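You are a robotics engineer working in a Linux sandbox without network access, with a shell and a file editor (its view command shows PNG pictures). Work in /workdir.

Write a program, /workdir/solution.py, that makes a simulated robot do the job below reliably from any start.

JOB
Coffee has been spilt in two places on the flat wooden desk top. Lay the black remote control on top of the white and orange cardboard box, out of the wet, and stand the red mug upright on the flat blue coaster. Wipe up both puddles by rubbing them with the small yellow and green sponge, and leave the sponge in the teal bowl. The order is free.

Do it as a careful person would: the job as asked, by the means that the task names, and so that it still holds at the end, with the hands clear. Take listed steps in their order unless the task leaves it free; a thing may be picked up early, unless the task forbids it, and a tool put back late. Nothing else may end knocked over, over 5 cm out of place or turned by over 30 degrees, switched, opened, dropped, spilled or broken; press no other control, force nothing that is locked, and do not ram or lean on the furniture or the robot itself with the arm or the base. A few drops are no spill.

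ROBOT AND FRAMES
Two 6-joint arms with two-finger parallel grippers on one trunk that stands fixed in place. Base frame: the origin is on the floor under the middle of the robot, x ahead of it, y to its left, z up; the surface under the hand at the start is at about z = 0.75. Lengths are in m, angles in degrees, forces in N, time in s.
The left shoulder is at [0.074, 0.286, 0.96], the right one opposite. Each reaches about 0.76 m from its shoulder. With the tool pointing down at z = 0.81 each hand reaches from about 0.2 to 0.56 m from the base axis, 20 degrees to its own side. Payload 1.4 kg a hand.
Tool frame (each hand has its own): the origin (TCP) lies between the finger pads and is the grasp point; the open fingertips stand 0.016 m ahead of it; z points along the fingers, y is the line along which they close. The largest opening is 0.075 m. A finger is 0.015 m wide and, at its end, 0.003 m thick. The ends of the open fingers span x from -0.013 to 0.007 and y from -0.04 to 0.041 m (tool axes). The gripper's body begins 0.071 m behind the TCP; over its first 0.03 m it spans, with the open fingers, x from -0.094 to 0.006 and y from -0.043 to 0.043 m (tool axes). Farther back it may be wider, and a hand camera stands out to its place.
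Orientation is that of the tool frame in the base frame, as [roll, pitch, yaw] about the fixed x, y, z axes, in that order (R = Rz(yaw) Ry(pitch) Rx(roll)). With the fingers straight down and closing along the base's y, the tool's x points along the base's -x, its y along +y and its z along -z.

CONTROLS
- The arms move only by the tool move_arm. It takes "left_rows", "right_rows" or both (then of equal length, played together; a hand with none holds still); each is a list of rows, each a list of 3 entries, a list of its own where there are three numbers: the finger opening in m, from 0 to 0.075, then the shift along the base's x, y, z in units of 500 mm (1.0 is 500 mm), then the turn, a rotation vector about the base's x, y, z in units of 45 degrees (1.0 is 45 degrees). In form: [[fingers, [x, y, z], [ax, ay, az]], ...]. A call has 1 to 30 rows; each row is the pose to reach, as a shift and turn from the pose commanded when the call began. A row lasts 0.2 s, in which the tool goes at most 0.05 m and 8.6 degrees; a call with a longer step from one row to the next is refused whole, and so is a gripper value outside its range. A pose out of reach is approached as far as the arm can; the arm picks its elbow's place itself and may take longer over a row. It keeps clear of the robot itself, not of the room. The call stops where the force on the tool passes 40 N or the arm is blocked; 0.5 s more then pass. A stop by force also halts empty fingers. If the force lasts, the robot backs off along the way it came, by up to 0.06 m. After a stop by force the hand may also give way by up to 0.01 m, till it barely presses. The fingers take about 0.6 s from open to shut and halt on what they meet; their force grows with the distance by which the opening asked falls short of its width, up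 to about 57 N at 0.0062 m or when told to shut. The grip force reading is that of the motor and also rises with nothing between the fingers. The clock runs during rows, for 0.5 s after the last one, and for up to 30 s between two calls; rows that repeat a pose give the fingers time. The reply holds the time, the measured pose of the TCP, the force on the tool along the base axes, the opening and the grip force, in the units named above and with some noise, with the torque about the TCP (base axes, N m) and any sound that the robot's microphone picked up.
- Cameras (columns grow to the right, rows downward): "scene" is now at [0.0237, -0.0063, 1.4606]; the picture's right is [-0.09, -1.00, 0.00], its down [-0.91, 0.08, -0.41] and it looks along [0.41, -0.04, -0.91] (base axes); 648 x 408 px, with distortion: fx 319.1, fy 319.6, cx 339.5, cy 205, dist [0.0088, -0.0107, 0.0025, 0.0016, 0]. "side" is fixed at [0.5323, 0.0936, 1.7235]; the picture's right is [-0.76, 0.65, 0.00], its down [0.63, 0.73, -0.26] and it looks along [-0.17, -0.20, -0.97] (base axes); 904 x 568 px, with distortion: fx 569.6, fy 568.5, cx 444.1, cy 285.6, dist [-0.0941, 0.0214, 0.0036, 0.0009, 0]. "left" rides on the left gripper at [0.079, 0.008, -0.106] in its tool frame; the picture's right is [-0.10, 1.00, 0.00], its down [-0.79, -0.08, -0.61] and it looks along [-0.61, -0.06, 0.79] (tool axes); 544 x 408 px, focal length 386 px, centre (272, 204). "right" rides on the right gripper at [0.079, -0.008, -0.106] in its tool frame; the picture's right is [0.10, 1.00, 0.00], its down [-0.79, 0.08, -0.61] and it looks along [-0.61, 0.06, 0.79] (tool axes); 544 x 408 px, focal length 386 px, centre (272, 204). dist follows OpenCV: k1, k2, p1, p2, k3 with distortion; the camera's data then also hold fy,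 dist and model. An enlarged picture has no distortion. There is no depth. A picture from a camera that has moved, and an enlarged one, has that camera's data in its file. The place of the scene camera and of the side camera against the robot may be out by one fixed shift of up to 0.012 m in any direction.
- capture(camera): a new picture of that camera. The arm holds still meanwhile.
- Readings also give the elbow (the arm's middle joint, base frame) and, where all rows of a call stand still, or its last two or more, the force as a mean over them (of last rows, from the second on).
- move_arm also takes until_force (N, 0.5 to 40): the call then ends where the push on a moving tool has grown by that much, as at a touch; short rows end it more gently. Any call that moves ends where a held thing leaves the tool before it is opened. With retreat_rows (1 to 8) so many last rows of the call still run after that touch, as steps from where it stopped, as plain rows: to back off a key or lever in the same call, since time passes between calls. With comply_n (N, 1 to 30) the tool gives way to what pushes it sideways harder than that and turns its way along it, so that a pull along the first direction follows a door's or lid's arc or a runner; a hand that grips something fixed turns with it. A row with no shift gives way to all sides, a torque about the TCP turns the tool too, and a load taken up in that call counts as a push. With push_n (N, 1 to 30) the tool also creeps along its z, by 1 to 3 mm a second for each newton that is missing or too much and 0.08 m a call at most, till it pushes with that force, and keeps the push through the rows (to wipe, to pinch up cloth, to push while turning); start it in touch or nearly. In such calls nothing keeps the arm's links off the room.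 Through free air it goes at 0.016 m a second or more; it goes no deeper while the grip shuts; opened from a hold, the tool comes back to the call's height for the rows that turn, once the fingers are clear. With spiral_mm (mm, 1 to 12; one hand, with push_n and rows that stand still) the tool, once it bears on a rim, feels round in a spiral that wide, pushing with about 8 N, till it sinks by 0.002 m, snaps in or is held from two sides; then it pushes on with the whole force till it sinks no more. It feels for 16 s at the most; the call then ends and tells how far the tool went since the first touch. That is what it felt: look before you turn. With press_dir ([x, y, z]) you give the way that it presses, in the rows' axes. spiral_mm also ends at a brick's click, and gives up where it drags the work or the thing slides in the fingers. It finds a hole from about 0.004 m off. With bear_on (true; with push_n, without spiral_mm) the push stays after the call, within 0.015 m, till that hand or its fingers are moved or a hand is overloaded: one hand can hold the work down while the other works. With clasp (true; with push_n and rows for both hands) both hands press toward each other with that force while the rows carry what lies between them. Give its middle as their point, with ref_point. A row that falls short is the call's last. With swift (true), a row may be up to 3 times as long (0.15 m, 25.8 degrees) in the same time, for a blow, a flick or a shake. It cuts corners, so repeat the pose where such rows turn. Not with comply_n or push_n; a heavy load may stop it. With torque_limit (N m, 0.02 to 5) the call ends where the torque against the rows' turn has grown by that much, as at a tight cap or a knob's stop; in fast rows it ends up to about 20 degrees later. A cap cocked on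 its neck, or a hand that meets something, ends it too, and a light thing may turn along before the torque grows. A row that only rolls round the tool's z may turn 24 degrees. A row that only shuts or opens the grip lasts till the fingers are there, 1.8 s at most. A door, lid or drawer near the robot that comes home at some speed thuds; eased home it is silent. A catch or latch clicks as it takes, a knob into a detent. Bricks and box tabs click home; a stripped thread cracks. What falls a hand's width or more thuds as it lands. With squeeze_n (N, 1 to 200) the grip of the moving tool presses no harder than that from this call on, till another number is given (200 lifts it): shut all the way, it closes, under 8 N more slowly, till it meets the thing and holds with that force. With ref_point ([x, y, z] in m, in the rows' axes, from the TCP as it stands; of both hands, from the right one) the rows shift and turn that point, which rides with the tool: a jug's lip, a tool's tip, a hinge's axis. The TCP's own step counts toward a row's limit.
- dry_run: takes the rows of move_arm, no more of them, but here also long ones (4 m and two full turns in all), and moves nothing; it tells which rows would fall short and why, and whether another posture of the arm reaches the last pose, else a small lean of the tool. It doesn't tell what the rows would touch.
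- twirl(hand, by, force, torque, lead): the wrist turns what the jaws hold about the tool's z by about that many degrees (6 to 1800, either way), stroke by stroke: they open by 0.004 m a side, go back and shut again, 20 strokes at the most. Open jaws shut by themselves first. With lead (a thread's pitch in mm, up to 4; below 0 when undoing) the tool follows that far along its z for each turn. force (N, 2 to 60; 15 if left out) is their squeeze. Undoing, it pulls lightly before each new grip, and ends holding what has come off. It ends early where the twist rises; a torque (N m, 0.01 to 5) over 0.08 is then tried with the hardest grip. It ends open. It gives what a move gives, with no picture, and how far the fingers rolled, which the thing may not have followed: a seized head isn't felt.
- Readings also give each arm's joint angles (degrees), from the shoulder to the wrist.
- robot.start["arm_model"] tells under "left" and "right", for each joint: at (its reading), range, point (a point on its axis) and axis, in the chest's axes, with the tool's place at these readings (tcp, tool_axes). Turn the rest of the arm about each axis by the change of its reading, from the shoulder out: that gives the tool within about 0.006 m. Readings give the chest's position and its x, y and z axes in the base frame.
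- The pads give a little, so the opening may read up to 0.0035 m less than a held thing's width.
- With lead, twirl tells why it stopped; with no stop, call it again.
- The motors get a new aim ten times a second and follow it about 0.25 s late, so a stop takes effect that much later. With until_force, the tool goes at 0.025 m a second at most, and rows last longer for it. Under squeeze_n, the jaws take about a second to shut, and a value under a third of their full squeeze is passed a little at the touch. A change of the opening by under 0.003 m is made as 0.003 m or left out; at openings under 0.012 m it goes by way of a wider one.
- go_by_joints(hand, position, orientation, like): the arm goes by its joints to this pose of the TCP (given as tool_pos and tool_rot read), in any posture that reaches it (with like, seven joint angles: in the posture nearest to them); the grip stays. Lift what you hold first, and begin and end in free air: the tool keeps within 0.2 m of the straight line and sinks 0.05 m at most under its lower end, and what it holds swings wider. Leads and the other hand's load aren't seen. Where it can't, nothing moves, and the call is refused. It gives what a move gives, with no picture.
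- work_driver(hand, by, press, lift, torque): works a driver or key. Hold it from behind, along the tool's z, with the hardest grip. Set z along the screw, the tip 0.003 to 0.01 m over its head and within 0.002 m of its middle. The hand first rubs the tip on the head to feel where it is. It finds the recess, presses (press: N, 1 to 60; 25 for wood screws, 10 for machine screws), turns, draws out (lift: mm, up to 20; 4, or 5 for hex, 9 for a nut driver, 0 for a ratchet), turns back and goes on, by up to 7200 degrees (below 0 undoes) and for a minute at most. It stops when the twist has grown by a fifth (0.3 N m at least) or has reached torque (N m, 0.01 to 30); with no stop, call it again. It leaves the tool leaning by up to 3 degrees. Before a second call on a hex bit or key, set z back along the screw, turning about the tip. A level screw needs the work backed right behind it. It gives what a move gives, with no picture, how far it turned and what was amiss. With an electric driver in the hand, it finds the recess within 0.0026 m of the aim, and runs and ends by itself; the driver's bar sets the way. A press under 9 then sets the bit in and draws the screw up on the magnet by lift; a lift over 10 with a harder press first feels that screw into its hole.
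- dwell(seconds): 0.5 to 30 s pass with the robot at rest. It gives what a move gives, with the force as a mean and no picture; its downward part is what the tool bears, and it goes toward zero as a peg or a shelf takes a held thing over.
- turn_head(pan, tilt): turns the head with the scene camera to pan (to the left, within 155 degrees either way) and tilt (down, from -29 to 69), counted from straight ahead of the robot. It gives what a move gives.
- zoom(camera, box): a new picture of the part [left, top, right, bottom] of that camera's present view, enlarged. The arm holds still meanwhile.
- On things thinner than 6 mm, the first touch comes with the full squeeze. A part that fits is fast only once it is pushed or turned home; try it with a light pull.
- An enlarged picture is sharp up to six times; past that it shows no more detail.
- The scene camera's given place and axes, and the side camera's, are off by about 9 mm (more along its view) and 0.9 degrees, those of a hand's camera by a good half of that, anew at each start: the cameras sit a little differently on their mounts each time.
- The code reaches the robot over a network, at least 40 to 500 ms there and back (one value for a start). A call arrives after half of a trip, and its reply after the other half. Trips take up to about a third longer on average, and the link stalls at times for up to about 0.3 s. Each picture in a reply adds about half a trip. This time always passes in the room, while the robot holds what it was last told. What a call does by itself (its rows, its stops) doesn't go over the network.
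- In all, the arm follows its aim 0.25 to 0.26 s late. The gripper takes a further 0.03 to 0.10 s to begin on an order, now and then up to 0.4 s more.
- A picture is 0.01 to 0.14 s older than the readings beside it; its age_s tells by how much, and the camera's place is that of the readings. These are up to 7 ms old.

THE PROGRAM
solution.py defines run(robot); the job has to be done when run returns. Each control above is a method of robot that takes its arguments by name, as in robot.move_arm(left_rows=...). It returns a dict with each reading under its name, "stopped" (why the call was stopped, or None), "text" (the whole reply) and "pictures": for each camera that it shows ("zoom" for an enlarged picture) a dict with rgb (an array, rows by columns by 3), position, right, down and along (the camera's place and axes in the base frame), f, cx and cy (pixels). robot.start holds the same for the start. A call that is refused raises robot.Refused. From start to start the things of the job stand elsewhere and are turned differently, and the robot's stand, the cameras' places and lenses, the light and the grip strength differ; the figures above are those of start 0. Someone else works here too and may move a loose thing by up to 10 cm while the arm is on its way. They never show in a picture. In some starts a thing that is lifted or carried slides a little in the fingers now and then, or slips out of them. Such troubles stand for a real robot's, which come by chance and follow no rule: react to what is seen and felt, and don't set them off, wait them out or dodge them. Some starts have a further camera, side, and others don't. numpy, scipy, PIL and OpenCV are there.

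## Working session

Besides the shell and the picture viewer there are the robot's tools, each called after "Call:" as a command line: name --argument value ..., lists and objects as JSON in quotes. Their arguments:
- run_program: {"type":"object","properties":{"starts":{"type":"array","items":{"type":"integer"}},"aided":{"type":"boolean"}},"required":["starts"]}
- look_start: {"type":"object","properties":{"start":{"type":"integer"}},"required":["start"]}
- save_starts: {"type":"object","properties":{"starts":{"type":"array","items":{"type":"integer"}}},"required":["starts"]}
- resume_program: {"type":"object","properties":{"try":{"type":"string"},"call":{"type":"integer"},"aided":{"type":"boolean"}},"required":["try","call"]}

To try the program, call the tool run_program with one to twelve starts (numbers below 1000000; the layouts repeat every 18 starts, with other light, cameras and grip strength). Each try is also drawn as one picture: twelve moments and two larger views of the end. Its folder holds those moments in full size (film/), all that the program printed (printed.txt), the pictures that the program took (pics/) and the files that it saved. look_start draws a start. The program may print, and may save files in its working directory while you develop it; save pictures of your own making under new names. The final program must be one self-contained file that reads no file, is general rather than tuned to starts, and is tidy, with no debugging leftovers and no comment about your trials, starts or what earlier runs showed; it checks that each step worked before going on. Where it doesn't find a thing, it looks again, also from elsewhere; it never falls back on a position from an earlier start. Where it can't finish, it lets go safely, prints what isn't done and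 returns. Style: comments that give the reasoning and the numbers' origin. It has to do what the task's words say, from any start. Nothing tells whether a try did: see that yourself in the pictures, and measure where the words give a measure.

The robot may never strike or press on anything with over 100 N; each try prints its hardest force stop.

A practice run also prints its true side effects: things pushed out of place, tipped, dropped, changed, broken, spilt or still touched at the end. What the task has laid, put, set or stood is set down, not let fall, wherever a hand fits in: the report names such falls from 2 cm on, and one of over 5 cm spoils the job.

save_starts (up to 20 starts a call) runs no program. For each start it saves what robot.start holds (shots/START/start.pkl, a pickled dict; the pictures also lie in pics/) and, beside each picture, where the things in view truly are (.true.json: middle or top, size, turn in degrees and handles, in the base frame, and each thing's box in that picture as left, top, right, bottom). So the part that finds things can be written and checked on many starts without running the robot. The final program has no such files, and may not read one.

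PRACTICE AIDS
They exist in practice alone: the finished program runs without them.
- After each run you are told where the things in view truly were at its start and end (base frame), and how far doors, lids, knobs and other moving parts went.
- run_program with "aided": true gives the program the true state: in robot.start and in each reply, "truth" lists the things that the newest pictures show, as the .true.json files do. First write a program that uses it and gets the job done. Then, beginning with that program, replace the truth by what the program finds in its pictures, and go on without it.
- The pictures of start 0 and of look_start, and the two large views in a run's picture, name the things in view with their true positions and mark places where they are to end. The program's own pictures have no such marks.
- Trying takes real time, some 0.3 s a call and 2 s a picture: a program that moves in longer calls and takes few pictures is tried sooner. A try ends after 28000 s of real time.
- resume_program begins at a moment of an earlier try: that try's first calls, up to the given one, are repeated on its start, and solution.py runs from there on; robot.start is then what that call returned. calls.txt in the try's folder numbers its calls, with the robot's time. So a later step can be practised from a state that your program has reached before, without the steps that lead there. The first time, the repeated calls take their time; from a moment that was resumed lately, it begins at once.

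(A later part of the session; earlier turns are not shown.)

```bash
cd /workdir && cat src/b_vision.py
```

```text
# ------------------------------------------------------------------------------ the things

@dataclass(frozen=True)
class Shape:
    """An upright block with rounded corners, known by its looks. Sizes are measured, in m."""
    looks: str                 # one or more kinds of evidence, see View.evidence
    length: float
    width: float
    height: float
    corner: float
    bevel: float = 0.0         # how much is cut off its level edges

    @property
    def is_round(self):
        return self.corner >= self.length / 2

    def ring(self, z, inset=0.0):
        """The block's level section at height z, in its own axes."""
        radius = max(self.corner - inset, 0.0)
        a, b = self.length / 2 - inset - radius, self.width / 2 - inset - radius
        steps = np.linspace(0, 90, 9 if self.is_round else 4)
        return np.array([(sx * a, sy * b, z) + radius * along(90 * quarter + step)
                         for quarter, (sx, sy) in enumerate([(1, 1), (-1, 1), (-1, -1), (1, -1)])
                         for step in steps])


MUG = Shape("red", 0.078, 0.078, 0.095, 0.039)
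COASTER = Shape("blue", 0.110, 0.090, 0.014, 0.001, 0.001)
BOX = Shape("carton", 0.170, 0.095, 0.060, 0.001)
REMOTE = Shape("dark smooth", 0.180, 0.040, 0.018, 0.007, 0.004)
BOWL = Shape("teal", 0.132, 0.132, 0.041, 0.066)
SPONGE = Shape("foam", 0.094, 0.064, 0.032, 0.006, 0.002)
SPONGE_ON_EDGE = Shape("foam", 0.094, 0.032, 0.064, 0.004, 0.002)
WALLET = Shape("leather", 0.100, 0.069, 0.013, 0.004, 0.002)
# Middle line of the mug's handle: (distance from the mug's axis, height).
HANDLE = np.array([(0.048, 0.081), (0.060, 0.081), (0.070, 0.070), (0.072, 0.055),
                   (0.066, 0.040), (0.050, 0.028)])
HANDLE_RADIUS = 0.008


@dataclass
class Thing:
    """A shape at a place. For the mug, yaw is the way its handle points."""
    shape: Shape
    foot: np.ndarray           # middle of its underside
    yaw: float = 0.0
    support: float = 0.0       # share of its outline in view that the picture bore out

    @property
    def top(self):
        return self.foot[2] + self.shape.height

    def place(self, own):
        return own @ turn(self.yaw * UP).T + self.foot

    def own(self, points):
        return (points - self.foot) @ turn(self.yaw * UP)

    def shifted(self, shift):
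        return replace(self, foot=self.foot + shift)

    def corners(self):
        s = self.shape
        return self.place(np.vstack([s.ring(0, s.bevel), s.ring(s.bevel),
                                     s.ring(s.height - s.bevel), s.ring(s.height, s.bevel)]))

    def handle(self):
        return self.place(np.c_[HANDLE[:, 0], np.zeros(len(HANDLE)), HANDLE[:, 1]])

    def balls(self):
        """Its surface as balls (x, y, z, r), close enough together to keep it off other things."""
        s = self.shape
        line = s.ring(0)
        ends = np.cumsum(np.linalg.norm(line - np.roll(line, 1, axis=0), axis=1))
        marks = np.arange(0, ends[-1], 0.015)
        ring = np.stack([np.interp(marks, ends, line[:, k], period=ends[-1]) for k in range(3)], axis=1)
        points = self.place(np.vstack([ring + z * UP for z in np.linspace(0, s.height, 3)]))
        balls = np.c_[points, np.zeros(len(points))]
        return np.vstack([balls, np.c_[self.handle(), np.full(len(HANDLE), HANDLE_RADIUS)]]) if s is MUG else balls

    def covers(self, point, margin=0.0):
        """Whether a point lies over the thing, at least a margin within its outline."""
        s, own = self.shape, np.abs(self.own(point))
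        if s.is_round:
            return np.hypot(own[0], own[1]) < s.corner - margin
        return own[0] < s.length / 2 - margin and own[1] < s.width / 2 - margin

    def handle_gap(self, points):
        return np.linalg.norm(points[:, None] - self.handle(), axis=2).min(axis=1) - HANDLE_RADIUS

    def gap(self, points):
        """Distance of each point from the thing; below zero inside it."""
        s, own = self.shape, self.own(points)
        flat = np.abs(own[..., :2]) - (s.length / 2 - s.corner, s.width / 2 - s.corner)
        side = (np.linalg.norm(np.maximum(flat, 0), axis=-1)
                + np.minimum(flat.max(axis=-1), 0) - s.corner)
        above = own[..., 2] - s.height
        gap = np.hypot(np.maximum(side, 0), np.maximum(above, 0)) + np.minimum(np.maximum(side, above), 0)
        return np.minimum(gap, self.handle_gap(points)) if s is MUG else gap

    def border(self, view):
        """Closed line in space round the part of the thing that shows its colour."""
        if self.shape is BOWL:         # its outer wall mirrors the desk, so only the rim counts
            return self.place(BOWL.ring(BOWL.height))
        if self.shape is not MUG:
            corners = self.corners()
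            hull = cv2.convexHull(view.project(corners).astype(np.float32), returnPoints=False)
            return corners[hull.ravel()]
        # The mug is white inside, so only the near half of its wall is red.
        radius = MUG.corner
        half = np.degrees(np.arccos(min(radius / max(level_gap(view.pos, self.foot), 1e-3), 0.9)))
        arc = np.array([along(bearing(view.pos - self.foot) + a) for a in np.linspace(-half, half, 19)])
        return self.foot + np.vstack([arc * (radius - 0.002) + 0.002 * UP,
                                      arc[-1] * radius + 0.012 * UP,
                                      arc[-1] * radius + (MUG.height - 0.002) * UP,
                                      arc[-2:0:-1] * (radius - 0.001) + MUG.height * UP,
                                      arc[0] * radius + (MUG.height - 0.002) * UP,
                                      arc[0] * radius + 0.012 * UP])


# ------------------------------------------------------------------------------ seeing

class View:
    """A picture without distortion (a hand's, or an enlarged one) and where it was taken from."""

    def __init__(self, picture):
        self.rgb = picture["rgb"]
        self.size = np.array(self.rgb.shape[1::-1])
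        self.f = picture["f"]
        self.centre = np.array([picture["cx"], picture["cy"]]) - 0.5    # counted in pixel middles
        self.pos = np.array(picture["position"], float)
        self.axes = Rotation.from_matrix(
            np.array([picture["right"], picture["down"], picture["along"]]).T).as_matrix()
        self.hidden = np.zeros(self.rgb.shape[:2], np.uint8)            # where something is in the way
        smooth = cv2.GaussianBlur(self.rgb.astype(np.float32) / 255, (0, 0), 0.8)
        self.hue, self.sat, self.val = cv2.split(cv2.cvtColor(smooth, cv2.COLOR_RGB2HSV))

    def project(self, points):
        own = (points - self.pos) @ self.axes
        return own[..., :2] / np.maximum(own[..., 2:], 0.01) * self.f + self.centre

    def on_level(self, pixels, z):
        """Where the pixels' rays meet the level plane at height z."""
        flat = (np.asarray(pixels, float) - self.centre) / self.f
        rays = np.concatenate([flat, np.ones_like(flat[..., :1])], axis=-1) @ self.axes.T
        return self.pos + rays * (z - self.pos[2]) / np.minimum(rays[..., 2:], -1e-3)

    def scale(self, point):
        """Pixels per metre at a point."""
        return self.f / max((point - self.pos) @ self.axes[:, 2], 0.03)

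    def cover(self, points, margin=0):
        """Mask of the pixels that the points' hull takes up, widened by a margin in pixels."""
        hull = cv2.convexHull(np.clip(self.project(points), -3000, 3000).round().astype(np.int32))
        mask = cv2.fillConvexPoly(np.zeros_like(self.hidden), hull, 1)
        return cv2.polylines(mask, [hull], True, 1, 2 * margin + 1)

    def hide(self, points, margin=3):
        self.hidden |= self.cover(points, margin)

    def reveal(self, *colours):
        """The arm is marked generously; where these colours show, on both sides of an edge, it isn't there."""
        plain = np.max([self.evidence(colour) for colour in colours], axis=0).astype(np.uint8)
        self.hidden &= 1 - cv2.erode(cv2.dilate(plain, np.ones((9, 9), np.uint8)), np.ones((15, 15), np.uint8))

    def sees(self, pixels):
        inside = np.all((pixels > 2) & (pixels < self.size - 3), axis=-1)
        return inside & (pick(self.hidden, pixels) == 0)

    def evidence(self, colour):
        """A map that is higher by about 1 on a thing of this colour than around it.

        The bounds lie well outside the spread of hue and saturation that light and
        cameras cause, and between the colours that are alike (mug and wallet, box and
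        coffee, bowl and coaster).
        """
        hue, sat, val = self.hue, self.sat, self.val
        if colour == "dark":           # the remote is at least three times darker than wood or box
            return -np.log(val + 0.06) / np.log(3.0)
        if colour == "smooth":         # on the mat it is no darker, but has less than half of its grain
            log = np.log(self.rgb.mean(axis=2, dtype=np.float32) + 8)
            grain = np.abs(cv2.GaussianBlur(log, (0, 0), 0.8) - cv2.GaussianBlur(log, (0, 0), 1.6))
            grain = cv2.erode(cv2.blur(grain, (7, 7)), np.ones((11, 11), np.uint8))
            dark = (val < 0.35) & (sat < 0.35) & (self.hidden == 0)
            smooth = dark & (grain < 0.5 * np.percentile(np.r_[grain[dark], 0.0], 60))
            return 0.7 * cv2.morphologyEx(smooth.astype(np.float32), cv2.MORPH_CLOSE, np.ones((7, 7)))

        def tint(low, high, least_sat, least_val):
            return ((hue - low) % 360 < high - low) & (sat > least_sat) & (val > least_val)

        if colour == "deep red":
            mask = tint(-15, 11, 0.62, 0.12)
        elif colour == "red":          # toward its outline the glaze mirrors the room and pales
            mask = tint(-15, 11, 0.27, 0.12)
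        elif colour == "key":
            mask = tint(-20, 12, 0.42, 0.15)
        elif colour == "blue":
            mask = tint(204, 240, 0.25, 0.30)
        elif colour == "teal":
            mask = tint(160, 203, 0.18, 0.10)
        elif colour == "foam":         # green, yellow, or yellow that is washed out by glare
            mask = tint(75, 165, 0.18, 0.08) | tint(40, 75, 0.35, 0.12) | tint(48, 75, 0.15, 0.85)
        elif colour == "leather":
            mask = tint(-20, 15, 0.28, 0.06) & (sat < 0.66) & (val < 0.6)
        elif colour == "coffee":
            mask = tint(14, 39, 0.50, 0.06) & (val < 0.62)
        elif colour == "orange":
            mask = tint(14, 42, 0.50, 0.55)
        else:                          # carton: orange or white
            mask = tint(14, 42, 0.50, 0.45) | ((sat < 0.14) & (val > 0.42))
        return mask.astype(np.float32)


def pick(image, pixels):
    """Values of an image at the nearest pixels."""
    u = np.clip(np.rint(pixels[..., 0]).astype(int), 0, image.shape[1] - 1)
    v = np.clip(np.rint(pixels[..., 1]).astype(int), 0, image.shape[0] - 1)
    return image[v, u]


def outline(view, thing, count=120):
    """Points evenly spread along a thing's border in the picture, and their outward normals."""
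    line = thing.border(view)
    line = np.vstack([line, line[:1]])
    pixels = view.project(line)
    sides = np.diff(pixels, axis=0)
    length = np.linalg.norm(sides, axis=1) + 1e-9
    ends = np.cumsum(np.linalg.norm(np.diff(line, axis=0), axis=1) + 1e-9)
    marks = (np.arange(count) + 0.5) / count * ends[-1]
    index = np.searchsorted(ends, marks)
    points = np.stack([np.interp(marks, np.r_[0, ends], line[:, k]) for k in range(3)], axis=1)
    sense = np.sign(cv2.contourArea(pixels.astype(np.float32), oriented=True))
    normals = (sense * np.c_[sides[:, 1], -sides[:, 0]] / length[:, None])[index]
    if thing.shape is MUG:             # no edge shows where the handle, red as well, is in the way
        handle = thing.handle()
        handle = handle[(handle - thing.foot) @ along(bearing(thing.foot - view.pos)) < MUG.corner]
        apart = np.linalg.norm(view.project(points)[:, None] - view.project(handle), axis=2)
        free = np.all(apart > 1.5 * HANDLE_RADIUS * view.scale(thing.foot), axis=1)
        return points[free], normals[free]
    return points, normals


def share_in_view(view, thing):
    return view.sees(view.project(outline(view, thing)[0])).mean()


def borne_out(view, thing):
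    """The share of a fit's whole outline, hidden parts included, that the picture bears out."""
    return thing.support * share_in_view(view, thing)


def trace_edges(contrast, pixels, normals, reach):
    """Along each normal, the best step within reach: its place and its strength from 0 to 1."""
    offsets = np.arange(-reach, reach + 0.1, 0.5)
    spots = pixels + offsets[:, None, None] * normals
    steps = np.clip(contrast(spots, normals), 0, None)
    best = (steps * (1 - 0.3 * np.abs(offsets[:, None]) / reach)).argmax(axis=0)
    near = np.abs(offsets[:, None] - offsets[best]) <= 3
    weights = steps ** 2 * near + 1e-9
    shift = (weights * offsets[:, None]).sum(axis=0) / weights.sum(axis=0)
    return pixels + shift[:, None] * normals, np.minimum(steps[best, np.arange(len(best))], 1.0)


def sample(image, pixels):
    return map_coordinates(image, [pixels[..., 1], pixels[..., 0]], order=1, mode="nearest")


def softened(miss, limit):
    """Misses that count less and less beyond the limit, so that stray edges do no harm."""
    return miss / np.sqrt(1 + (miss / limit) ** 2)


def search(view, guess, span, yaws, rise=0.0):
    """Slide, turn and raise the guess over a grid, and keep the place where its outline fits best."""
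    step = 0.004
    depth = max(step * view.scale(guess.foot), 2.0)
    maps = [cv2.GaussianBlur(view.evidence(kind), (0, 0), depth / 2) for kind in guess.shape.looks.split()]
    shifts = np.array(list(itertools.product(*(np.arange(-far, far + step / 2, step) for far in (span, span, rise)))))
    best, best_score = guess, -np.inf
    for yaw in yaws:
        points, normals = outline(view, replace(guess, yaw=yaw), 60)
        pixels = view.project(points + shifts[:, None])
        steps = np.max([pick(each, pixels - depth * normals) - pick(each, pixels + depth * normals)
                        for each in maps], axis=0)
        # An edge that should show and doesn't counts against a place; of equals, the nearest wins.
        score = ((np.clip(steps, -1, 1) - 0.3) * view.sees(pixels)).mean(axis=1) - np.linalg.norm(shifts, axis=1) / 2
        if score.max() > best_score:
            best_score = score.max()
            best = replace(guess, foot=guess.foot + shifts[score.argmax()], yaw=yaw)
    return best


def refine(view, guess, slack=0.05, twist=20.0, rise=0.0, lean=0.0, pivot=None):
    """Fit a thing's outline to the edges in the picture.

    slack (m), twist (degrees) and rise (m) say how unsure the guess's place, yaw and height
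    are. A hand's camera leans by some degrees more than it reads; with lean (degrees) and a
    pivot (the TCP) that is fitted too, so that the result is right relative to the fingers.
    Returns the thing and the lean as a rotation vector.
    """
    maps = [view.evidence(kind) for kind in guess.shape.looks.split()]
    spread = np.array([slack, slack, rise, 0.0 if guess.shape.is_round else twist, lean, lean])
    pivot = guess.foot if pivot is None else pivot

    def contrast(spots, normals):
        return np.max([sample(each, spots - 2 * normals) - sample(each, spots + 2 * normals) for each in maps], axis=0)

    def posed(state):
        change = state * spread
        thing = replace(guess, foot=guess.foot + change[:3], yaw=guess.yaw + change[3])
        return thing, np.r_[change[4:], 0.0]

    def shown(points, tip):
        return view.project((points - pivot) @ turn(tip) + pivot)

    state = np.zeros(6)
    wide = max(0.007 * view.scale(guess.foot), 5.0)
    for reach in (wide, wide, wide * 0.6, 5.0, 4.0):
        thing, tip = posed(state)
        points, normals = outline(view, thing)
        own = thing.own(points)
        edges, strength = trace_edges(contrast, shown(points, tip), normals, reach)
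        weight = strength * view.sees(edges) * (strength > 0.3)

        def misses(state):
            thing, tip = posed(state)
            return ((shown(thing.place(own), tip) - edges) * normals).sum(axis=1)

        # Neighbouring edge points err together, so each counts as if it were 3 px uncertain.
        state = least_squares(
            lambda s: np.r_[weight * softened(misses(s), reach / 2) / 3, s], state).x
    thing, tip = posed(state)
    matched = (weight > 0) & (np.abs(misses(state)) < max(2.0, wide / 4))
    visible = view.sees(shown(thing.place(own), tip))
    thing.support = matched.sum() / max(visible.sum(), len(own) / 3)
    return thing, tip


def blobs(view, mask, z, least_area, most_area=1.0):
    """Patches of a mask over the work area, largest first, each as its points at height z.

    Streaks, such as the mat's green hem, are left out: a patch has to be at least half as
    wide as a square of the least area.
    """
    width = max(int(0.55 * np.sqrt(least_area) * view.scale(view.on_level(view.centre, z))) | 1, 3)
    mask = (mask > 0.5).astype(np.uint8) & (1 - view.hidden)
    mask = cv2.morphologyEx(mask, cv2.MORPH_OPEN, np.ones((width, width), np.uint8))
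    count, labels, stats, middles = cv2.connectedComponentsWithStats(mask)
    found = []
    for k in np.argsort(-stats[1:, cv2.CC_STAT_AREA]) + 1:
        middle = view.on_level(middles[k], z)
        area = stats[k, cv2.CC_STAT_AREA] / view.scale(middle) ** 2
        if (least_area <= area <= most_area and WORK_X[0] < middle[0] < WORK_X[1]
                and WORK_Y[0] < middle[1] < WORK_Y[1]):
            found.append(view.on_level(np.argwhere(labels == k)[:, ::-1], z))
    return found


def seek(view, guess, span, twist=90.0):
    """The best fit within a span (m) and a twist (degrees) of the guess."""
    steps = 0 if guess.shape.is_round else int(twist / 7.5)
    return refine(view, search(view, guess, span, guess.yaw + 7.5 * np.arange(-steps, steps + 1)))[0]


def find(view, shape, z, placed=lambda fit: fit):
    """The best fit of a shape, sought round the patches of its colour.

    It is taken to stand at height z; placed may put each fit on whatever it lies on.
    """
    level = z + shape.height / 2
    if shape is REMOTE:     # by its red key, or as a smooth dark patch, should it lie keys down
        seeds = [(patch, 0.08) for patch in blobs(view, view.evidence("key"), level, 3e-5, 3e-4)[:4]]
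        seeds += [(patch, 0.03) for patch in blobs(view, view.evidence("smooth"), level, 1.5e-3, 1.1e-2)[:3]]
    elif shape is BOX:      # white is everywhere, so by its orange end
        seeds = [(patch, 0.07) for patch in blobs(view, view.evidence("orange"), level, 5e-4)[:3]]
    else:
        colour = "deep red" if shape is MUG else shape.looks
        seeds = [(patch, 0.04) for patch in blobs(view, view.evidence(colour), level, 3e-4)[:3]]
    fits = [placed(seek(view, Thing(shape, np.r_[patch.mean(axis=0)[:2], z]), span)) for patch, span in seeds]
    if shape is REMOTE:     # much else is dark and has straight edges, so it has to show nearly whole
        fits = [fit for fit in fits if borne_out(view, fit) > 0.62]
    return max(fits, key=lambda thing: thing.support, default=Thing(shape, np.zeros(3)))


def in_line(view, thing, z):
    """The thing as standing at another height along the same line of sight."""
    half = thing.shape.height / 2
    return replace(thing, foot=view.on_level(view.project(thing.foot + half * UP), z + half) - half * UP)


def at_level(view, thing, z):
    """The thing fitted anew as standing at another height."""
    return seek(view, in_line(view, thing, z), 0.012, 0.0)


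def find_handle(view, mug):
    """Turn the mug to where most of its handle falls on red outside of its body."""
    red = cv2.GaussianBlur(view.evidence("red"), (0, 0), 1.5)
    body = view.cover(mug.corners(), 2)
    yaws = np.arange(-180.0, 180.0, 4.0)
    scores = []
    for yaw in yaws:
        pixels = view.project(replace(mug, yaw=yaw).handle())
        scores.append(((pick(red, pixels) - 0.3) * (pick(body, pixels) == 0)).sum())
    scores = np.convolve(np.tile(scores, 3), np.ones(3), "same")[len(yaws):2 * len(yaws)]
    return replace(mug, yaw=float(yaws[scores.argmax()]))
```

```bash
cd /workdir && cat src/d_desk.py src/e_plan.py
```

```text
# ------------------------------------------------------------------------------ the desk

SURE = 0.4                     # a thing counts as found where this much of its outline is borne out
NAMES = {"mug", "coaster", "remote", "box", "sponge", "bowl", "wallet"}
SPONGE_IN_BOWL = 0.012         # the bowl's curved wall keeps the sponge this high above the desk
# The robot's own black platform ends at x = 0.15 and stands up to 0.12 m above the desk.
PLATFORM = Thing(Shape("", 0.60, 0.96, 0.12, 0.001), np.array([-0.15, 0.0, DESK_Z]))


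class Desk:
    """The things and the coffee, as the head's camera sees them."""

    def __init__(self, robot, arms):
        self.robot, self.arms = robot, arms
        self.nearer = 0.0      # how much nearer to the desk the camera is than it reads
        self.things = {}
        self.puddles = []      # each as points on the desk, as it was before any wiping
        robot.turn_head(pan=0.0, tilt=58.0)
        self.whole = View(robot.capture(camera="scene")["pictures"]["scene"])

    def picture(self, middle, reach):
        """An enlarged picture of what lies within reach (m) of a point, with the arms marked."""
        half = reach * self.whole.scale(middle) * self.whole.size / self.whole.size[1]
        half = np.minimum(half, self.whole.size / 2)
        centre = np.clip(self.whole.project(middle), half, self.whole.size - half)
        box = [int(round(edge)) for edge in np.r_[centre - half, centre + half]]
        view = View(self.robot.zoom(camera="scene", box=box)["pictures"]["zoom"])
        view.pos = view.pos + self.nearer * self.whole.axes[:, 2]
        view.hide(PLATFORM.corners() + (0.025, 0, 0))
        for arm in self.arms:
            arm.hide_in(view)
        return view

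    def overview(self):
        return self.picture(np.array([0.46, -0.02, DESK_Z]), 0.29)

    def calibrate(self):
        """The camera's distance is out by up to 3 cm, which the size of box and bowl shows."""
        view = self.overview()
        misses = []
        for shape, z in ((BOX, MAT_Z), (BOWL, DESK_Z)):
            sized = refine(view, find(view, shape, z), rise=0.02)[0]
            if sized.support > 0.6:
                misses.append((sized.foot[2] - z) / -self.whole.axes[2, 2])
        self.nearer = float(np.clip(np.mean(misses), -0.04, 0.04)) if misses else 0.0

    def sight(self, view):
        """The things that a picture shows, by name, and the names of those whose last place it shows empty."""
        found, gone = {}, set()

        def note(name, *fits):
            best, kept = max(fits, key=lambda thing: thing.support), None
            if name in self.things:
                # Partly hidden, a thing can fit wrongly. So it stays where it was unless clearly more
                # speaks for another place, and much more if that is farther than anybody moves it.
                kept = refine(view, self.things[name], slack=0.0, twist=0.0)[0]
                needed = max(borne_out(view, kept) + 0.1, 0.5 * (level_gap(best.foot, kept.foot) > 0.13))
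                if kept.support > 0.65 or borne_out(view, best) < needed:
                    best = kept
            if best.support > SURE:
                found[name] = best
            elif kept and kept.support < 0.25 and share_in_view(view, kept) > 0.6:
                gone.add(name)
            return found.get(name, self.things.get(name))

        def lies_on(fit, base, z):
            return base and base.covers(in_line(view, fit, z).foot)

        def placed(fit):
            """Remote and sponge are so low that what shows in line with box or bowl must lie there."""
            for base, z in ((box, MAT_Z + BOX.height), (bowl, DESK_Z + SPONGE_IN_BOWL)):
                if lies_on(fit, base, z):
                    return at_level(view, fit, z)
            return fit

        box, bowl = note("box", find(view, BOX, MAT_Z)), note("bowl", find(view, BOWL, DESK_Z))
        note("wallet", find(view, WALLET, DESK_Z))
        note("remote", find(view, REMOTE, DESK_Z, placed))
        sponge = note("sponge", *(find(view, shape, DESK_Z, placed) for shape in (SPONGE, SPONGE_ON_EDGE)))
        if bowl and ("sponge" not in found or bowl.covers(sponge.foot)):
            # The bowl's wall mirrors the sponge and so blurs its outline; there its colour has to tell.
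            for patch in blobs(view, view.evidence("foam"), DESK_Z + 0.03, 2.5e-3):
                if bowl.covers(patch.mean(axis=0), 0.04):
                    found["sponge"] = Thing(SPONGE, bowl.foot + SPONGE_IN_BOWL * UP)
        mug = refine(view, find_handle(view, find(view, MUG, MAT_Z)))[0]
        mug = note("mug", mug, placed(mug))                        # it may also stand behind the box
        for name in {"mug", "box"} & set(found):
            view.hide(found[name].corners())
        coaster = note("coaster", find(view, COASTER, MAT_Z))
        if "mug" in found and lies_on(mug, coaster, MAT_Z + COASTER.height) and mug.foot[2] < coaster.top:
            found["mug"] = in_line(view, mug, coaster.top)
        return found, gone

    def survey(self, view=None, names=NAMES):
        """Look the desk over. What is hidden keeps its last place; returns the names of what shows."""
        view = view or self.overview()
        for arm in self.arms:
            if arm.load:
                view.hide(arm.carried().balls()[:, :3], 6)
                names = names - {arm.load.name}
        found, gone = self.sight(view)
        self.things = {name: thing for name, thing in self.things.items() if name not in gone & names}
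        self.things.update({name: found[name] for name in names & set(found)})
        return names & set(found)

    def place_of(self, name):
        if name not in self.things:
            raise Setback(f"the {name} is gone from its place")
        return self.things[name]

    def has_changed(self):
        """Whether a new survey shows something moved, or gone from its place."""
        before = dict(self.things)
        self.survey()
        return any(name not in self.things or level_gap(was.foot, self.things[name].foot) > 0.012
                   for name, was in before.items())

    def bare(self, view):
        """The picture with all things marked, so that only the open desk is left."""
        for thing in self.things.values():
            view.hide(thing.balls()[:, :3], 4)
        return view

    def find_puddles(self):
        """The two patches of coffee colour that have pale wood all round them."""
        view = self.bare(self.overview())
        rated = []
        for patch in blobs(view, view.evidence("coffee"), DESK_Z, 4e-4, 0.015):
            ring = view.project(patch.mean(axis=0) + (np.ptp(patch, axis=0).max() / 2 + 0.012)
                                * np.array([along(yaw) for yaw in range(0, 360, 10)]))
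            wood = view.sees(ring) & (pick(view.sat, ring) < 0.4) & (pick(view.val, ring) > 0.3)
            if wood.mean() > 0.5:
                rated.append((wood.mean() * len(patch), patch))
        self.puddles = [patch for _, patch in sorted(rated, key=lambda entry: -entry[0])[:2]]

    def still_wet(self, puddle):
        """The points round a puddle's place that show coffee, down to a thin film."""
        middle = puddle.mean(axis=0)
        view = self.bare(self.picture(middle, 0.09))
        near = view.cover(puddle, int(0.03 * view.scale(middle))) > 0
        patches = blobs(view, view.evidence("coffee") * near, DESK_Z, 8e-6)
        return np.vstack(patches + [np.zeros((0, 3))])


# ------------------------------------------------------------------------------ finding room

# A microphone hangs from a boom over the far left of the desk, at the height of the wrist. It is
# ahead of this point, to its left and above it: by up to 0.15 m, depending on where the robot stands.
MICROPHONE, MICROPHONE_SPREAD = np.array([0.47, 0.12, 1.05]), 0.15

# A hand first looks at a thing from where this point of the tool's axes lies 45 mm beyond the
# thing's near end: it then shows whole. The second look is from just over the grasp.
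LOOK_AT = np.array([-0.035, 0.0, 0.13])
NEAR_LOOK = 0.040              # the fingertips are then still 17 mm above the thing


def holds_for(name, thing):
    """The ways to take a thing, each with what speaks against it (0 is best)."""
    shape = thing.shape
    if name == "mug":
        # It is wider than the fingers open, so they pinch its wall just under the rim. The coaster
        # is only reached with the hand leaning far forward, which also keeps the wrist under the
        # microphone. Held by its left wall, the mug stays in view of the head.
        return [(Hold(name, shape, np.array([-0.003, -side * 0.037, 0.011 - shape.height]), yaw, tilt, 0.05),
                 abs(tilt - 56) / 100 + 0.3 * (side < 0))
                for side in (1, -1) for tilt in (56, 50, 42, 34) for yaw in range(0, 360, 10)]
    # The others are taken across. At a tilt of 25 the hand's camera sees them best.
    turns = list(itertools.product((0, 180), range(5, 45, 5)))
    if name == "sponge":       # by its upper 23 mm, so that the fingertips stay clear while it rubs
        foot = (0.023 - shape.height - TIP_DROP) * UP
        return [(Hold(name, shape, foot, yaw, tilt, OPEN), abs(tilt - 25) / 100) for yaw, tilt in turns]
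    # The remote with the fingertips down on the desk. Where the box stands close by, the finger
    # on that side comes down close to the remote, or short of its middle and so past the box's corner.
    return [(Hold(name, shape, np.array([short, 0.0, -TIP_DROP]), yaw, tilt, 0.066, aside),
             abs(tilt - 25) / 100 + 20 * abs(aside) + 120 * short ** 2)
            for yaw, tilt in turns for aside in (0.0, -0.008, 0.008) for short in (0.0, 0.025, 0.045)]


class Planner:
    """Rates poses of one arm among the things as they now stand, all in that arm's own readings."""

    def __init__(self, arm, desk, without=()):
        self.arm = arm
        without = set(without) | ({arm.load.name} if arm.load else set())
        self.obstacles = [PLATFORM] + [thing.shifted(arm.offset) for name, thing in desk.things.items()
                                       if name not in without]

    def room(self, pose, width, hold=None):
        """Least distance of the hand, and of what it holds, from the obstacles."""
        balls = np.vstack(self.arm.body(pose, width) + ((hold.thing_at(pose).balls(),) if hold else ()))
        return min((thing.gap(balls[:, :3]) - balls[:, 3]).min() for thing in self.obstacles)

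    def rate(self, pose, width, hold=None):
        """1 with 2 cm of room and 15 degrees to spare in every joint; under 0 it can't be done.

        The hand's model is generous, so up to 5 mm of overlap mean a brush at the worst.
        """
        reach = self.arm.posture(pose)[0] / 15
        return reach if reach < 0 else min(reach, (self.room(pose, width, hold) + 0.005) / 0.025, 1.0)

    def grasp_pose(self, hold, thing):
        heading = self.arm.facing(thing.foot, thing.yaw - hold.yaw)
        return hold.pose_for(thing.foot + hold.aside * along(heading + 90), heading)

    def rate_grasp(self, hold, thing):
        pose = self.grasp_pose(hold, thing)
        rating = self.rate(pose, hold.opening)
        if rating > 0 and thing.shape is MUG:
            rating = min(rating, thing.handle_gap(self.arm.body(pose, hold.opening)[0][:, :3]).min() / 0.02)
        return rating

    def look_pose(self, hold, thing):
        """A pose that looks at a thing from as steeply above as reach and room allow."""
        heading = self.grasp_pose(hold, thing).heading
        point = thing.foot + thing.shape.height / 2 * UP - max(thing.shape.length / 2 - 0.045, 0) * along(heading)
        poses = [Pose(point, heading, tilt) for tilt in (10, 20, 30, 40)]
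        return max((pose.shifted(-pose.axes @ LOOK_AT) for pose in poses),
                   key=lambda pose: min(self.rate(pose, hold.opening), 0.7) - 10 * self.overhead(pose) - pose.tilt / 500)

    def best_place(self, hold, foot, yaw=None):
        """The best way to set a held thing down at a place, lying about along yaw if given.

        Returns its rating, what speaks against it, and the pose (None if there is no way).
        """
        own = bearing(foot - self.arm.base)
        if yaw is None:
            headings = [(own + off, abs(off - 10) / 300) for off in range(-60, 61, 10)]
        else:
            headings = [(self.arm.facing(foot, yaw + end + off - hold.yaw), abs(off) / 70)
                        for end in (0, 180) for off in range(-30, 31, 10)]
        best = (-np.inf, 0.0, None)
        for heading, against in headings:
            pose = hold.pose_for(foot, heading)
            raised = pose.shifted(0.045 * UP)              # as when the hand comes and leaves
            rating = min(self.rate(pose, hold.opening, hold), self.arm.posture(raised)[0] / 8)
            against += 2 * self.overhead(raised)
            if rating > 0 and rating - against > best[0] - best[1]:
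                best = (rating, against, pose)
        return best

    def overhead(self, pose):
        """The risk, from 0 to 1, that the wrist meets the microphone."""
        balls = self.arm.posture(pose)[1]
        return np.clip((balls[:, :3] + balls[:, 3:] - MICROPHONE) / MICROPHONE_SPREAD, 0, 1).prod(axis=1).max()

    def raised(self, poses, margin):
        """The course with each pose as low as the things under it allow, and no slope over 45 degrees."""
        arm = self.arm
        heights = np.full(len(poses), min(poses[0].pos[2], poses[-1].pos[2]))
        heights[[0, -1]] = poses[0].pos[2], poses[-1].pos[2]
        for k, pose in enumerate(poses):
            while heights[k] < 1.02 and self.room(pose.at_height(heights[k]), arm.width, arm.load) < margin:
                heights[k] += 0.008
        way = np.cumsum([level_gap(a.pos, b.pos) for a, b in zip(poses[:1] + poses, poses)])
        heights = (heights - np.abs(way[:, None] - way)).max(axis=1)
        return [pose.at_height(z) for pose, z in zip(poses, heights)]

    def way_to(self, end, margin, pace):
        """A course to above the end: direct, or round by a point where that keeps off microphone and joint ends."""
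        arm, start = self.arm, self.arm.pose

        def rated(*corners):
            poses = [start]
            for corner in corners:
                poses += arm.course(poses[-1], corner, pace)
            poses = self.raised(poses, margin)
            risk = sum(self.overhead(pose) ** 2 + 0.1 * max(3 - arm.posture(pose)[0], 0) for pose in poses)
            return risk + 0.001 * len(poses), risk, poses

        options = [rated(end)]
        if options[0][1] > 0.001:
            ends = np.array([arm.polar(start), arm.polar(end)])
            for swing in np.linspace(ends[:, 0].min() - 15, ends[:, 0].max(), 5):
                for radius in (0.30, 0.43, 0.56):
                    via = arm.from_polar(swing, radius, 0.0, 0.0, 0.0).pos
                    before, after = level_gap(start.pos, via), level_gap(via, end.pos)
                    mix = (after * ends[0] + before * ends[1]) / (before + after)
                    options.append(rated(arm.from_polar(swing, radius, *mix[2:]), end))
        return min(options, key=lambda option: option[0])[2]

    def strokes(self, hold, wet):
        """Poses for rubbing a wet patch: from side to side, working back toward the robot.

        Pushed ahead, the sponge digs in, as the wrist gives way downward; sideways it slides.
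        It trails the aim by up to 15 mm, so its middle is sent right to the patch's sides.
        """
        middle = (wet.min(axis=0) + wet.max(axis=0)) / 2
        best = (-np.inf, None)
        for off in range(-60, 61, 15):
            heading = bearing(middle - self.arm.base) + off
            frame = turn(heading * UP)
            own = (wet - middle) @ frame
            low, high = own.min(axis=0), own.max(axis=0)
            ahead = (low[0] + high[0]) / 2 + max((high[0] - low[0]) / 2 - 0.025, 0.008) * np.linspace(1, -1, 7)
            sides = (low[1] + high[1]) / 2 + max((high[1] - low[1]) / 2 + 0.005, 0.028) * (-1.0) ** np.arange(7)
            poses, cut = [], 0.0
            for spot in np.c_[ahead, sides, np.zeros(7)] @ frame.T:
                # A stroke is cut short where it would come within 1 cm of something.
                for share in np.linspace(1, 0, 11):
                    pose = hold.pose_for(middle + share * spot, heading)
                    if self.rate(pose, self.arm.width, hold) > 0.6:
                        break
                poses.append(pose)
                cut += 1 - share
            rating = min(self.rate(pose, self.arm.width, hold) for pose in poses) - cut - abs(off) / 200
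            if rating > best[0]:
                best = (rating, poses)
        return best[1]
```

```bash
cd /workdir && cat src/f_job.py
```

```text
# ------------------------------------------------------------------------------ the job

SPONGE_SQUEEZE = 0.62          # share of its width that the sponge is squeezed to: about 8 N
# What the fingers read in a sound grip. The mug's wall is 4.5 mm thick, but a flat finger
# spans its curve, and the more so the deeper it reaches in.
GRIP_WIDTHS = {"mug": (0.0065, 0.015), "remote": (0.036, 0.047)}
# How far the hand is pressed on to set a thing down (m, see Arm.sink). The mug's 4 N make it hang
# some 20 mm below its aim, so the coaster bears most of them before the press comes up to zero.
PRESS = {"mug": -0.007, "remote": 0.003, "sponge": 0.005}


class Job:
    def __init__(self, robot):
        self.left, self.right = self.arms = [Arm(robot, side) for side in ("left", "right")]
        self.desk = Desk(robot, self.arms)
        self.seen = set()
        self.has_rubbed = self.dry = False
        for arm in self.arms:
            first = View(robot.start["pictures"][arm.side]), arm.pos, arm.axes
            self.clear_away(arm)
            arm.calibrate([first, (arm.take(), arm.pos, arm.axes)])
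        self.desk.calibrate()

    @staticmethod
    def parked(arm):
        """High up at its own side, where it is out of the head's view."""
        return Pose(np.array([0.24, 0.43 * arm.outward, 1.0]), 30 * arm.outward, 0.0)

    def planner(self, arm, *without):
        return Planner(arm, self.desk, without)

    def travel(self, arm, end):
        """Go to a pose clear of everything. A load goes gently and no higher than it must."""
        if not arm.load:
            arm.drop_trim()
        # Under the mug's weight the hand hangs up to 2 cm lower than it reads.
        margin = 0.03 if arm.load and arm.load.shape is MUG else 0.02
        pace = 0.02 if arm.load else 0.03
        way = self.planner(arm).way_to(end, margin, pace)
        arm.play(arm.course(arm.pose, way[0], pace) + way[1:] + arm.course(way[-1], end, pace))
        self.check_load(arm)

    def check_load(self, arm):
        if arm.load and not arm.holds():
            raise Setback(f"the {arm.load.name} has slipped out of the fingers")

    # -- taking and setting down

    def choose_hold(self, arm, name, places):
        """The hold that suits both the grasp and the places where the thing has to go: (planner, foot, yaw)."""
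        thing = self.desk.things[name].shifted(arm.offset)
        # The open fingers fit into the bowl beside the sponge.
        planner = self.planner(arm, name, "bowl" if self.rests_on(name, "bowl") else None)
        rated = [(planner.rate_grasp(hold, thing),
                  against + 4 * planner.overhead(planner.grasp_pose(hold, thing).shifted(0.06 * UP)), hold)
                 for hold, against in holds_for(name, thing)]
        best, best_rating = None, -np.inf
        for grasp, against, hold in sorted(rated, key=lambda entry: entry[1] - entry[0]):
            if grasp > 0 and grasp - against > best_rating:
                ratings, drawbacks, _ = zip(*(there.best_place(hold, foot, yaw) for there, foot, yaw in places))
                rating = min(grasp, *ratings) - against - max(drawbacks)
                if rating > best_rating:
                    best, best_rating = hold, rating
        if best is None:
            raise Setback(f"there is no way to take the {name} where it has to go")
        return best

    def close_in(self, arm, hold):
        """Bring the open fingers round a thing, guided by the hand's camera."""
        name = hold.name
        planner = self.planner(arm)
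        thing = self.desk.things[name].shifted(arm.offset)
        level = self.desk.things[name].foot[2]
        arm.opening = hold.opening
        self.travel(arm, planner.look_pose(hold, thing))
        if self.desk.has_changed():
            raise Setback("something has been moved")
        # Head and hand disagree by up to 3 cm sideways and 2 cm in height.
        view = arm.look()
        thing = search(view, thing, 0.036, [thing.yaw], 0.02)
        thing, lean = refine(view, thing, rise=0.012, lean=3.0, pivot=arm.pos)
        if thing.support < SURE or abs(thing.foot[2] - level) > 0.03:
            raise Setback(f"the {arm.side} hand doesn't find the {name}")
        arm.move(planner.grasp_pose(hold, thing).shifted(NEAR_LOOK * UP), 0.015)
        # From so near only part of the thing shows, so the first look's findings are kept to within 1 cm.
        view = arm.look(lean)
        thing = search(view, thing, 0.008, [thing.yaw], 0.008)
        thing = refine(view, thing, slack=0.005, twist=5.0, rise=0.005, lean=1.5, pivot=arm.pos)[0]
        if thing.support < SURE:
            raise Setback(f"the {name} isn't under the fingers")
        arm.offset = thing.foot - self.desk.things[name].foot
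        grasp = planner.grasp_pose(hold, thing)
        arm.move(grasp.at_height(arm.pose.pos[2]))
        # The remote is thinner than the camera's sense of height is good, so the fingertips feel for the desk.
        floor = grasp.pos[2] - (0.012 if name == "remote" else 0.0)
        if arm.sink(floor, 0.005, 0.008) and arm.pos[2] > grasp.pos[2] + 0.012:
            raise Setback(f"the {arm.side} hand has met something on its way down")

    def take(self, arm, hold):
        """Grip a thing and lift it."""
        self.close_in(arm, hold)
        arm.set_opening(SPONGE_SQUEEZE * hold.shape.width if hold.name == "sponge" else 0.0)
        least, most = GRIP_WIDTHS.get(hold.name, (arm.opening - 0.005, arm.opening + 0.005))
        if not (arm.holds() and least < arm.width < most):
            raise Setback(f"the fingers didn't close properly on the {hold.name}")
        arm.load, arm.taken_from = hold, self.desk.things.pop(hold.name)
        arm.drop_trim()
        arm.move(replace(arm.pose, pos=arm.pos + 0.045 * UP), 0.012)
        arm.make_up()
        self.check_load(arm)

    def sight_load(self, arm, z):
        """Once the held thing bears on a level, the head sees exactly where it is. Put the offset right by that.

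        Returns the correction. The readings are within 2 cm, and a fit of a thing so largely
        hidden is only trusted with half of what shows borne out.
        """
        carried = arm.carried()
        guess = replace(carried, foot=np.r_[carried.foot[:2], z])
        view = self.desk.picture(guess.foot + 0.03 * UP, 0.14)
        view.reveal(guess.shape.looks, "blue", "teal")
        fit = seek(view, guess, 0.02, 0.0)
        correction = (guess.foot - fit.foot) * (fit.support > 0.48 and level_gap(guess.foot, fit.foot) < 0.026)
        arm.offset = arm.offset + correction
        return correction

    def set_on(self, arm, name, rise):
        """Set the held thing down on another, so high above that one's foot, and let go once it sits right."""
        desk, load = self.desk, arm.load
        desk.survey()
        for attempt in range(5):
            base = desk.place_of(name)
            goal = base.foot + rise * UP
            down = self.planner(arm, name).best_place(load, goal + arm.offset,
                                                      base.yaw if load.shape is REMOTE else None)[2]
            if down is None:
                raise Setback(f"the {name} is out of reach")
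            hover = down.shifted((base.top - goal[2] + 0.04) * UP)
            self.travel(arm, hover)
            if desk.has_changed():
                continue
            bears = arm.sink(down.pos[2] - 0.03, PRESS[load.name] + 0.001 * attempt, 0.005)
            self.check_load(arm)
            if bears and not desk.has_changed():
                # Heights read true within 15 mm. If it is higher, it has caught on the bowl's rim or on the box.
                caught = arm.carried().foot[2] > goal[2] + 0.02
                if load.shape is MUG or (caught and load.shape is not REMOTE):
                    self.sight_load(arm, arm.carried().foot[2] if caught else goal[2])
                # The coaster is only 16 mm wider than the mug's foot; box and bowl leave more play.
                play = (0.008 if load.shape is MUG else 0.012) + 0.002 * attempt
                if not caught and level_gap(arm.carried().foot, goal) < play:
                    return self.let_go(arm)
            arm.move(arm.pose.at_height(hover.pos[2]), 0.015)
        raise Setback(f"the {load.name} doesn't come to sit on the {name}")

    def let_go(self, arm):
        """Open the fingers and draw them out, up and back along their own slant."""
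        arm.relax(0.004)
        self.desk.things[arm.load.name] = arm.carried()
        arm.set_opening(arm.load.opening)
        arm.load = None
        arm.move(arm.pose.shifted(0.045 * UP - 0.015 * along(arm.pose.heading)), 0.015)

    def put_aside(self, arm):
        """Set the held thing down on the free place nearest to where it was taken."""
        arm.move(arm.pose.shifted(0.04 * UP), 0.015)
        self.desk.survey()
        planner = self.planner(arm)
        grid = np.arange(-0.12, 0.121, 0.02)
        home = np.r_[arm.taken_from.foot[:2], MAT_Z] + arm.offset
        for shift in sorted((np.array([x, y, 0.0]) for x in grid if x > -0.03 for y in grid), key=np.linalg.norm):
            rating, _, down = planner.best_place(arm.load, home + shift)
            if rating > 0.3:
                self.travel(arm, down.shifted(0.04 * UP))
                return
        raise Setback(f"there is no free place for the {arm.load.name}")

    def clear_away(self, arm):
        """Bring a hand from wherever it is back to its side, empty."""
        parked = self.parked(arm)
        for attempt in range(4):
            try:
                if arm.load and arm.holds():
                    if attempt < 2:    # after that, wherever it is will have to do
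                        self.put_aside(arm)
                    arm.sink(DESK_Z - 0.03 - arm.load.foot[2], PRESS[arm.load.name] + 0.003, 0.005)
                    self.let_go(arm)
                arm.load = None
                if np.linalg.norm(arm.pos - parked.pos) > 0.03:
                    arm.drop_trim()
                    if arm.opening < arm.width + 0.003 and arm.holds():
                        arm.set_opening(min(arm.width + 0.035, OPEN))
                    # At this height the fingers pass over a mug, wherever it may have got to.
                    arm.move(arm.pose.at_height(max(arm.pose.pos[2], 0.885)), 0.025)
                    arm.opening = OPEN
                    self.travel(arm, parked)
                    arm.check_aim()
                return
            except Setback as setback:
                print(f"While clearing the {arm.side} hand away: {setback}.")

    # -- the steps

    def move_onto(self, name, base_name):
        arm, base = self.left, self.desk.things[base_name]
        goal = base.foot + base.shape.height * UP + arm.offset
        place = self.planner(arm, name, base_name), goal, base.yaw if name == "remote" else None
        self.take(arm, self.choose_hold(arm, name, [place]))
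        if name == "mug":      # under its weight the hand reaches this much farther out than it reads
            arm.offset = arm.offset - 0.006 * along(bearing(goal - arm.base))
        self.set_on(arm, base_name, base.shape.height)

    def use_sponge(self):
        arm, desk = self.right, self.desk
        # The strokes reach up to 4 cm beyond a puddle's middle.
        places = [puddle.mean(axis=0) for puddle in desk.puddles]
        places = [place + 0.04 * along(bearing(place - arm.base)) for place in places]
        places.append(desk.things["bowl"].foot)
        planner = self.planner(arm, *desk.things)
        self.take(arm, self.choose_hold(arm, "sponge", [(planner, place + arm.offset, None) for place in places]))
        if not self.dry:
            self.wipe_up(arm)
        self.set_on(arm, "bowl", SPONGE_IN_BOWL)

    def wipe_up(self, arm):
        """Rub wherever the head sees coffee, until it sees none."""
        # From here the hand hides neither the puddles nor the bowl.
        aside = arm.load.pose_for(np.array([0.33, -0.36, DESK_Z + 0.07]), -10.0)
        for rounds_left in range(6, -1, -1):
            self.travel(arm, aside)
            self.desk.survey()
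            patches = [patch for patch in map(self.desk.still_wet, self.desk.puddles) if len(patch)]
            self.dry = not patches and len(self.desk.puddles) == 2
            if not patches or not rounds_left:
                return
            self.has_rubbed = True
            # The farthest comes last: from there the offset holds best for the bowl.
            for patch in sorted(patches, key=lambda patch: patch[:, 0].mean()):
                self.rub(arm, patch + arm.offset)

    def rub(self, arm, wet):
        poses = self.planner(arm).strokes(arm.load, wet)
        level = poses[0].pos[2]
        self.travel(arm, poses[0].shifted(0.035 * UP))
        arm.drop_trim()
        arm.sink(level - 0.02, 0.003, 0.004)
        level = arm.pose.pos[2]
        correction = self.sight_load(arm, DESK_Z)
        for pose in poses:
            arm.move(pose.shifted(correction).at_height(level), 0.016)
            self.check_load(arm)
            if level_gap(arm.pos, arm.pose.pos) > 0.028:   # it sticks: press less
                level += 0.003
        arm.move(replace(arm.pose, pos=arm.pos + 0.04 * UP), 0.015)

    # -- what is left to do

    def missing(self):
        """The things of the job that the latest survey didn't show. The coaster may hide under the mug."""
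        return NAMES - self.seen - {"wallet"} - ({"coaster"} if self.rests_on("mug", "coaster") else set())

    def look_over(self):
        """Survey the desk, and look from elsewhere for what doesn't show."""
        desk = self.desk
        self.seen = desk.survey()
        for side in (0.3, -0.3):       # farther to each side
            if self.missing():
                self.seen |= desk.survey(desk.picture(np.array([0.42, side, DESK_Z]), 0.24), self.missing())
        for arm in self.arms:          # from the side and high up, a hand sees behind the box and the mug
            if self.missing():
                try:
                    self.travel(arm, Pose(np.array([0.32, 0.38 * arm.outward, 0.98]), -40 * arm.outward, 0.0))
                    self.seen |= desk.survey(arm.look(), self.missing())
                except Setback as setback:
                    print(f"While looking round: {setback}.")
                self.clear_away(arm)
        if len(desk.puddles) < 2 and not self.has_rubbed:
            desk.find_puddles()

    def rests_on(self, name, base, margin=0.0):
        """Whether a thing was just seen on another, with its middle at least a margin inside that one's edge."""
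        things = self.desk.things
        return (name in self.seen and {name, base} <= set(things) and things[base].covers(things[name].foot, margin)
                and (base == "bowl" or things[name].foot[2] > things[base].top - 0.003))

    def undone(self):
        """The steps that the latest survey shows not to be done: (words, things needed, action).

        The margins are the radius of the mug's foot and half the width of remote and sponge.
        """
        steps = []
        if not self.rests_on("mug", "coaster", 0.033):
            steps.append(("standing the mug on the coaster", {"mug", "coaster"},
                          lambda: self.move_onto("mug", "coaster")))
        if not self.rests_on("remote", "box", 0.020):
            steps.append(("laying the remote on the box", {"remote", "box"},
                          lambda: self.move_onto("remote", "box")))
        if not self.dry or not self.rests_on("sponge", "bowl", 0.032):
            steps.append(("leaving the sponge in the bowl" if self.dry else "wiping up the coffee",
                          {"sponge", "bowl"}, self.use_sponge))
        return steps

    def work(self):
        tries = Counter()
        while True:
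            self.look_over()
            steps = [step for step in self.undone() if step[1] <= self.seen and tries[step[0]] < 6]
            if not steps:
                return
            words, _, action = steps[0]
            tries[words] += 1
            try:
                action()
            except Setback as setback:
                print(f"While {words}: {setback}.")
            for arm in self.arms:
                self.clear_away(arm)


def run(robot):
    job = Job(robot)
    job.work()
    left = [words for words, _, _ in job.undone()]
    print("Not done: " + "; ".join(left) + "." if left else "All is done.")
```

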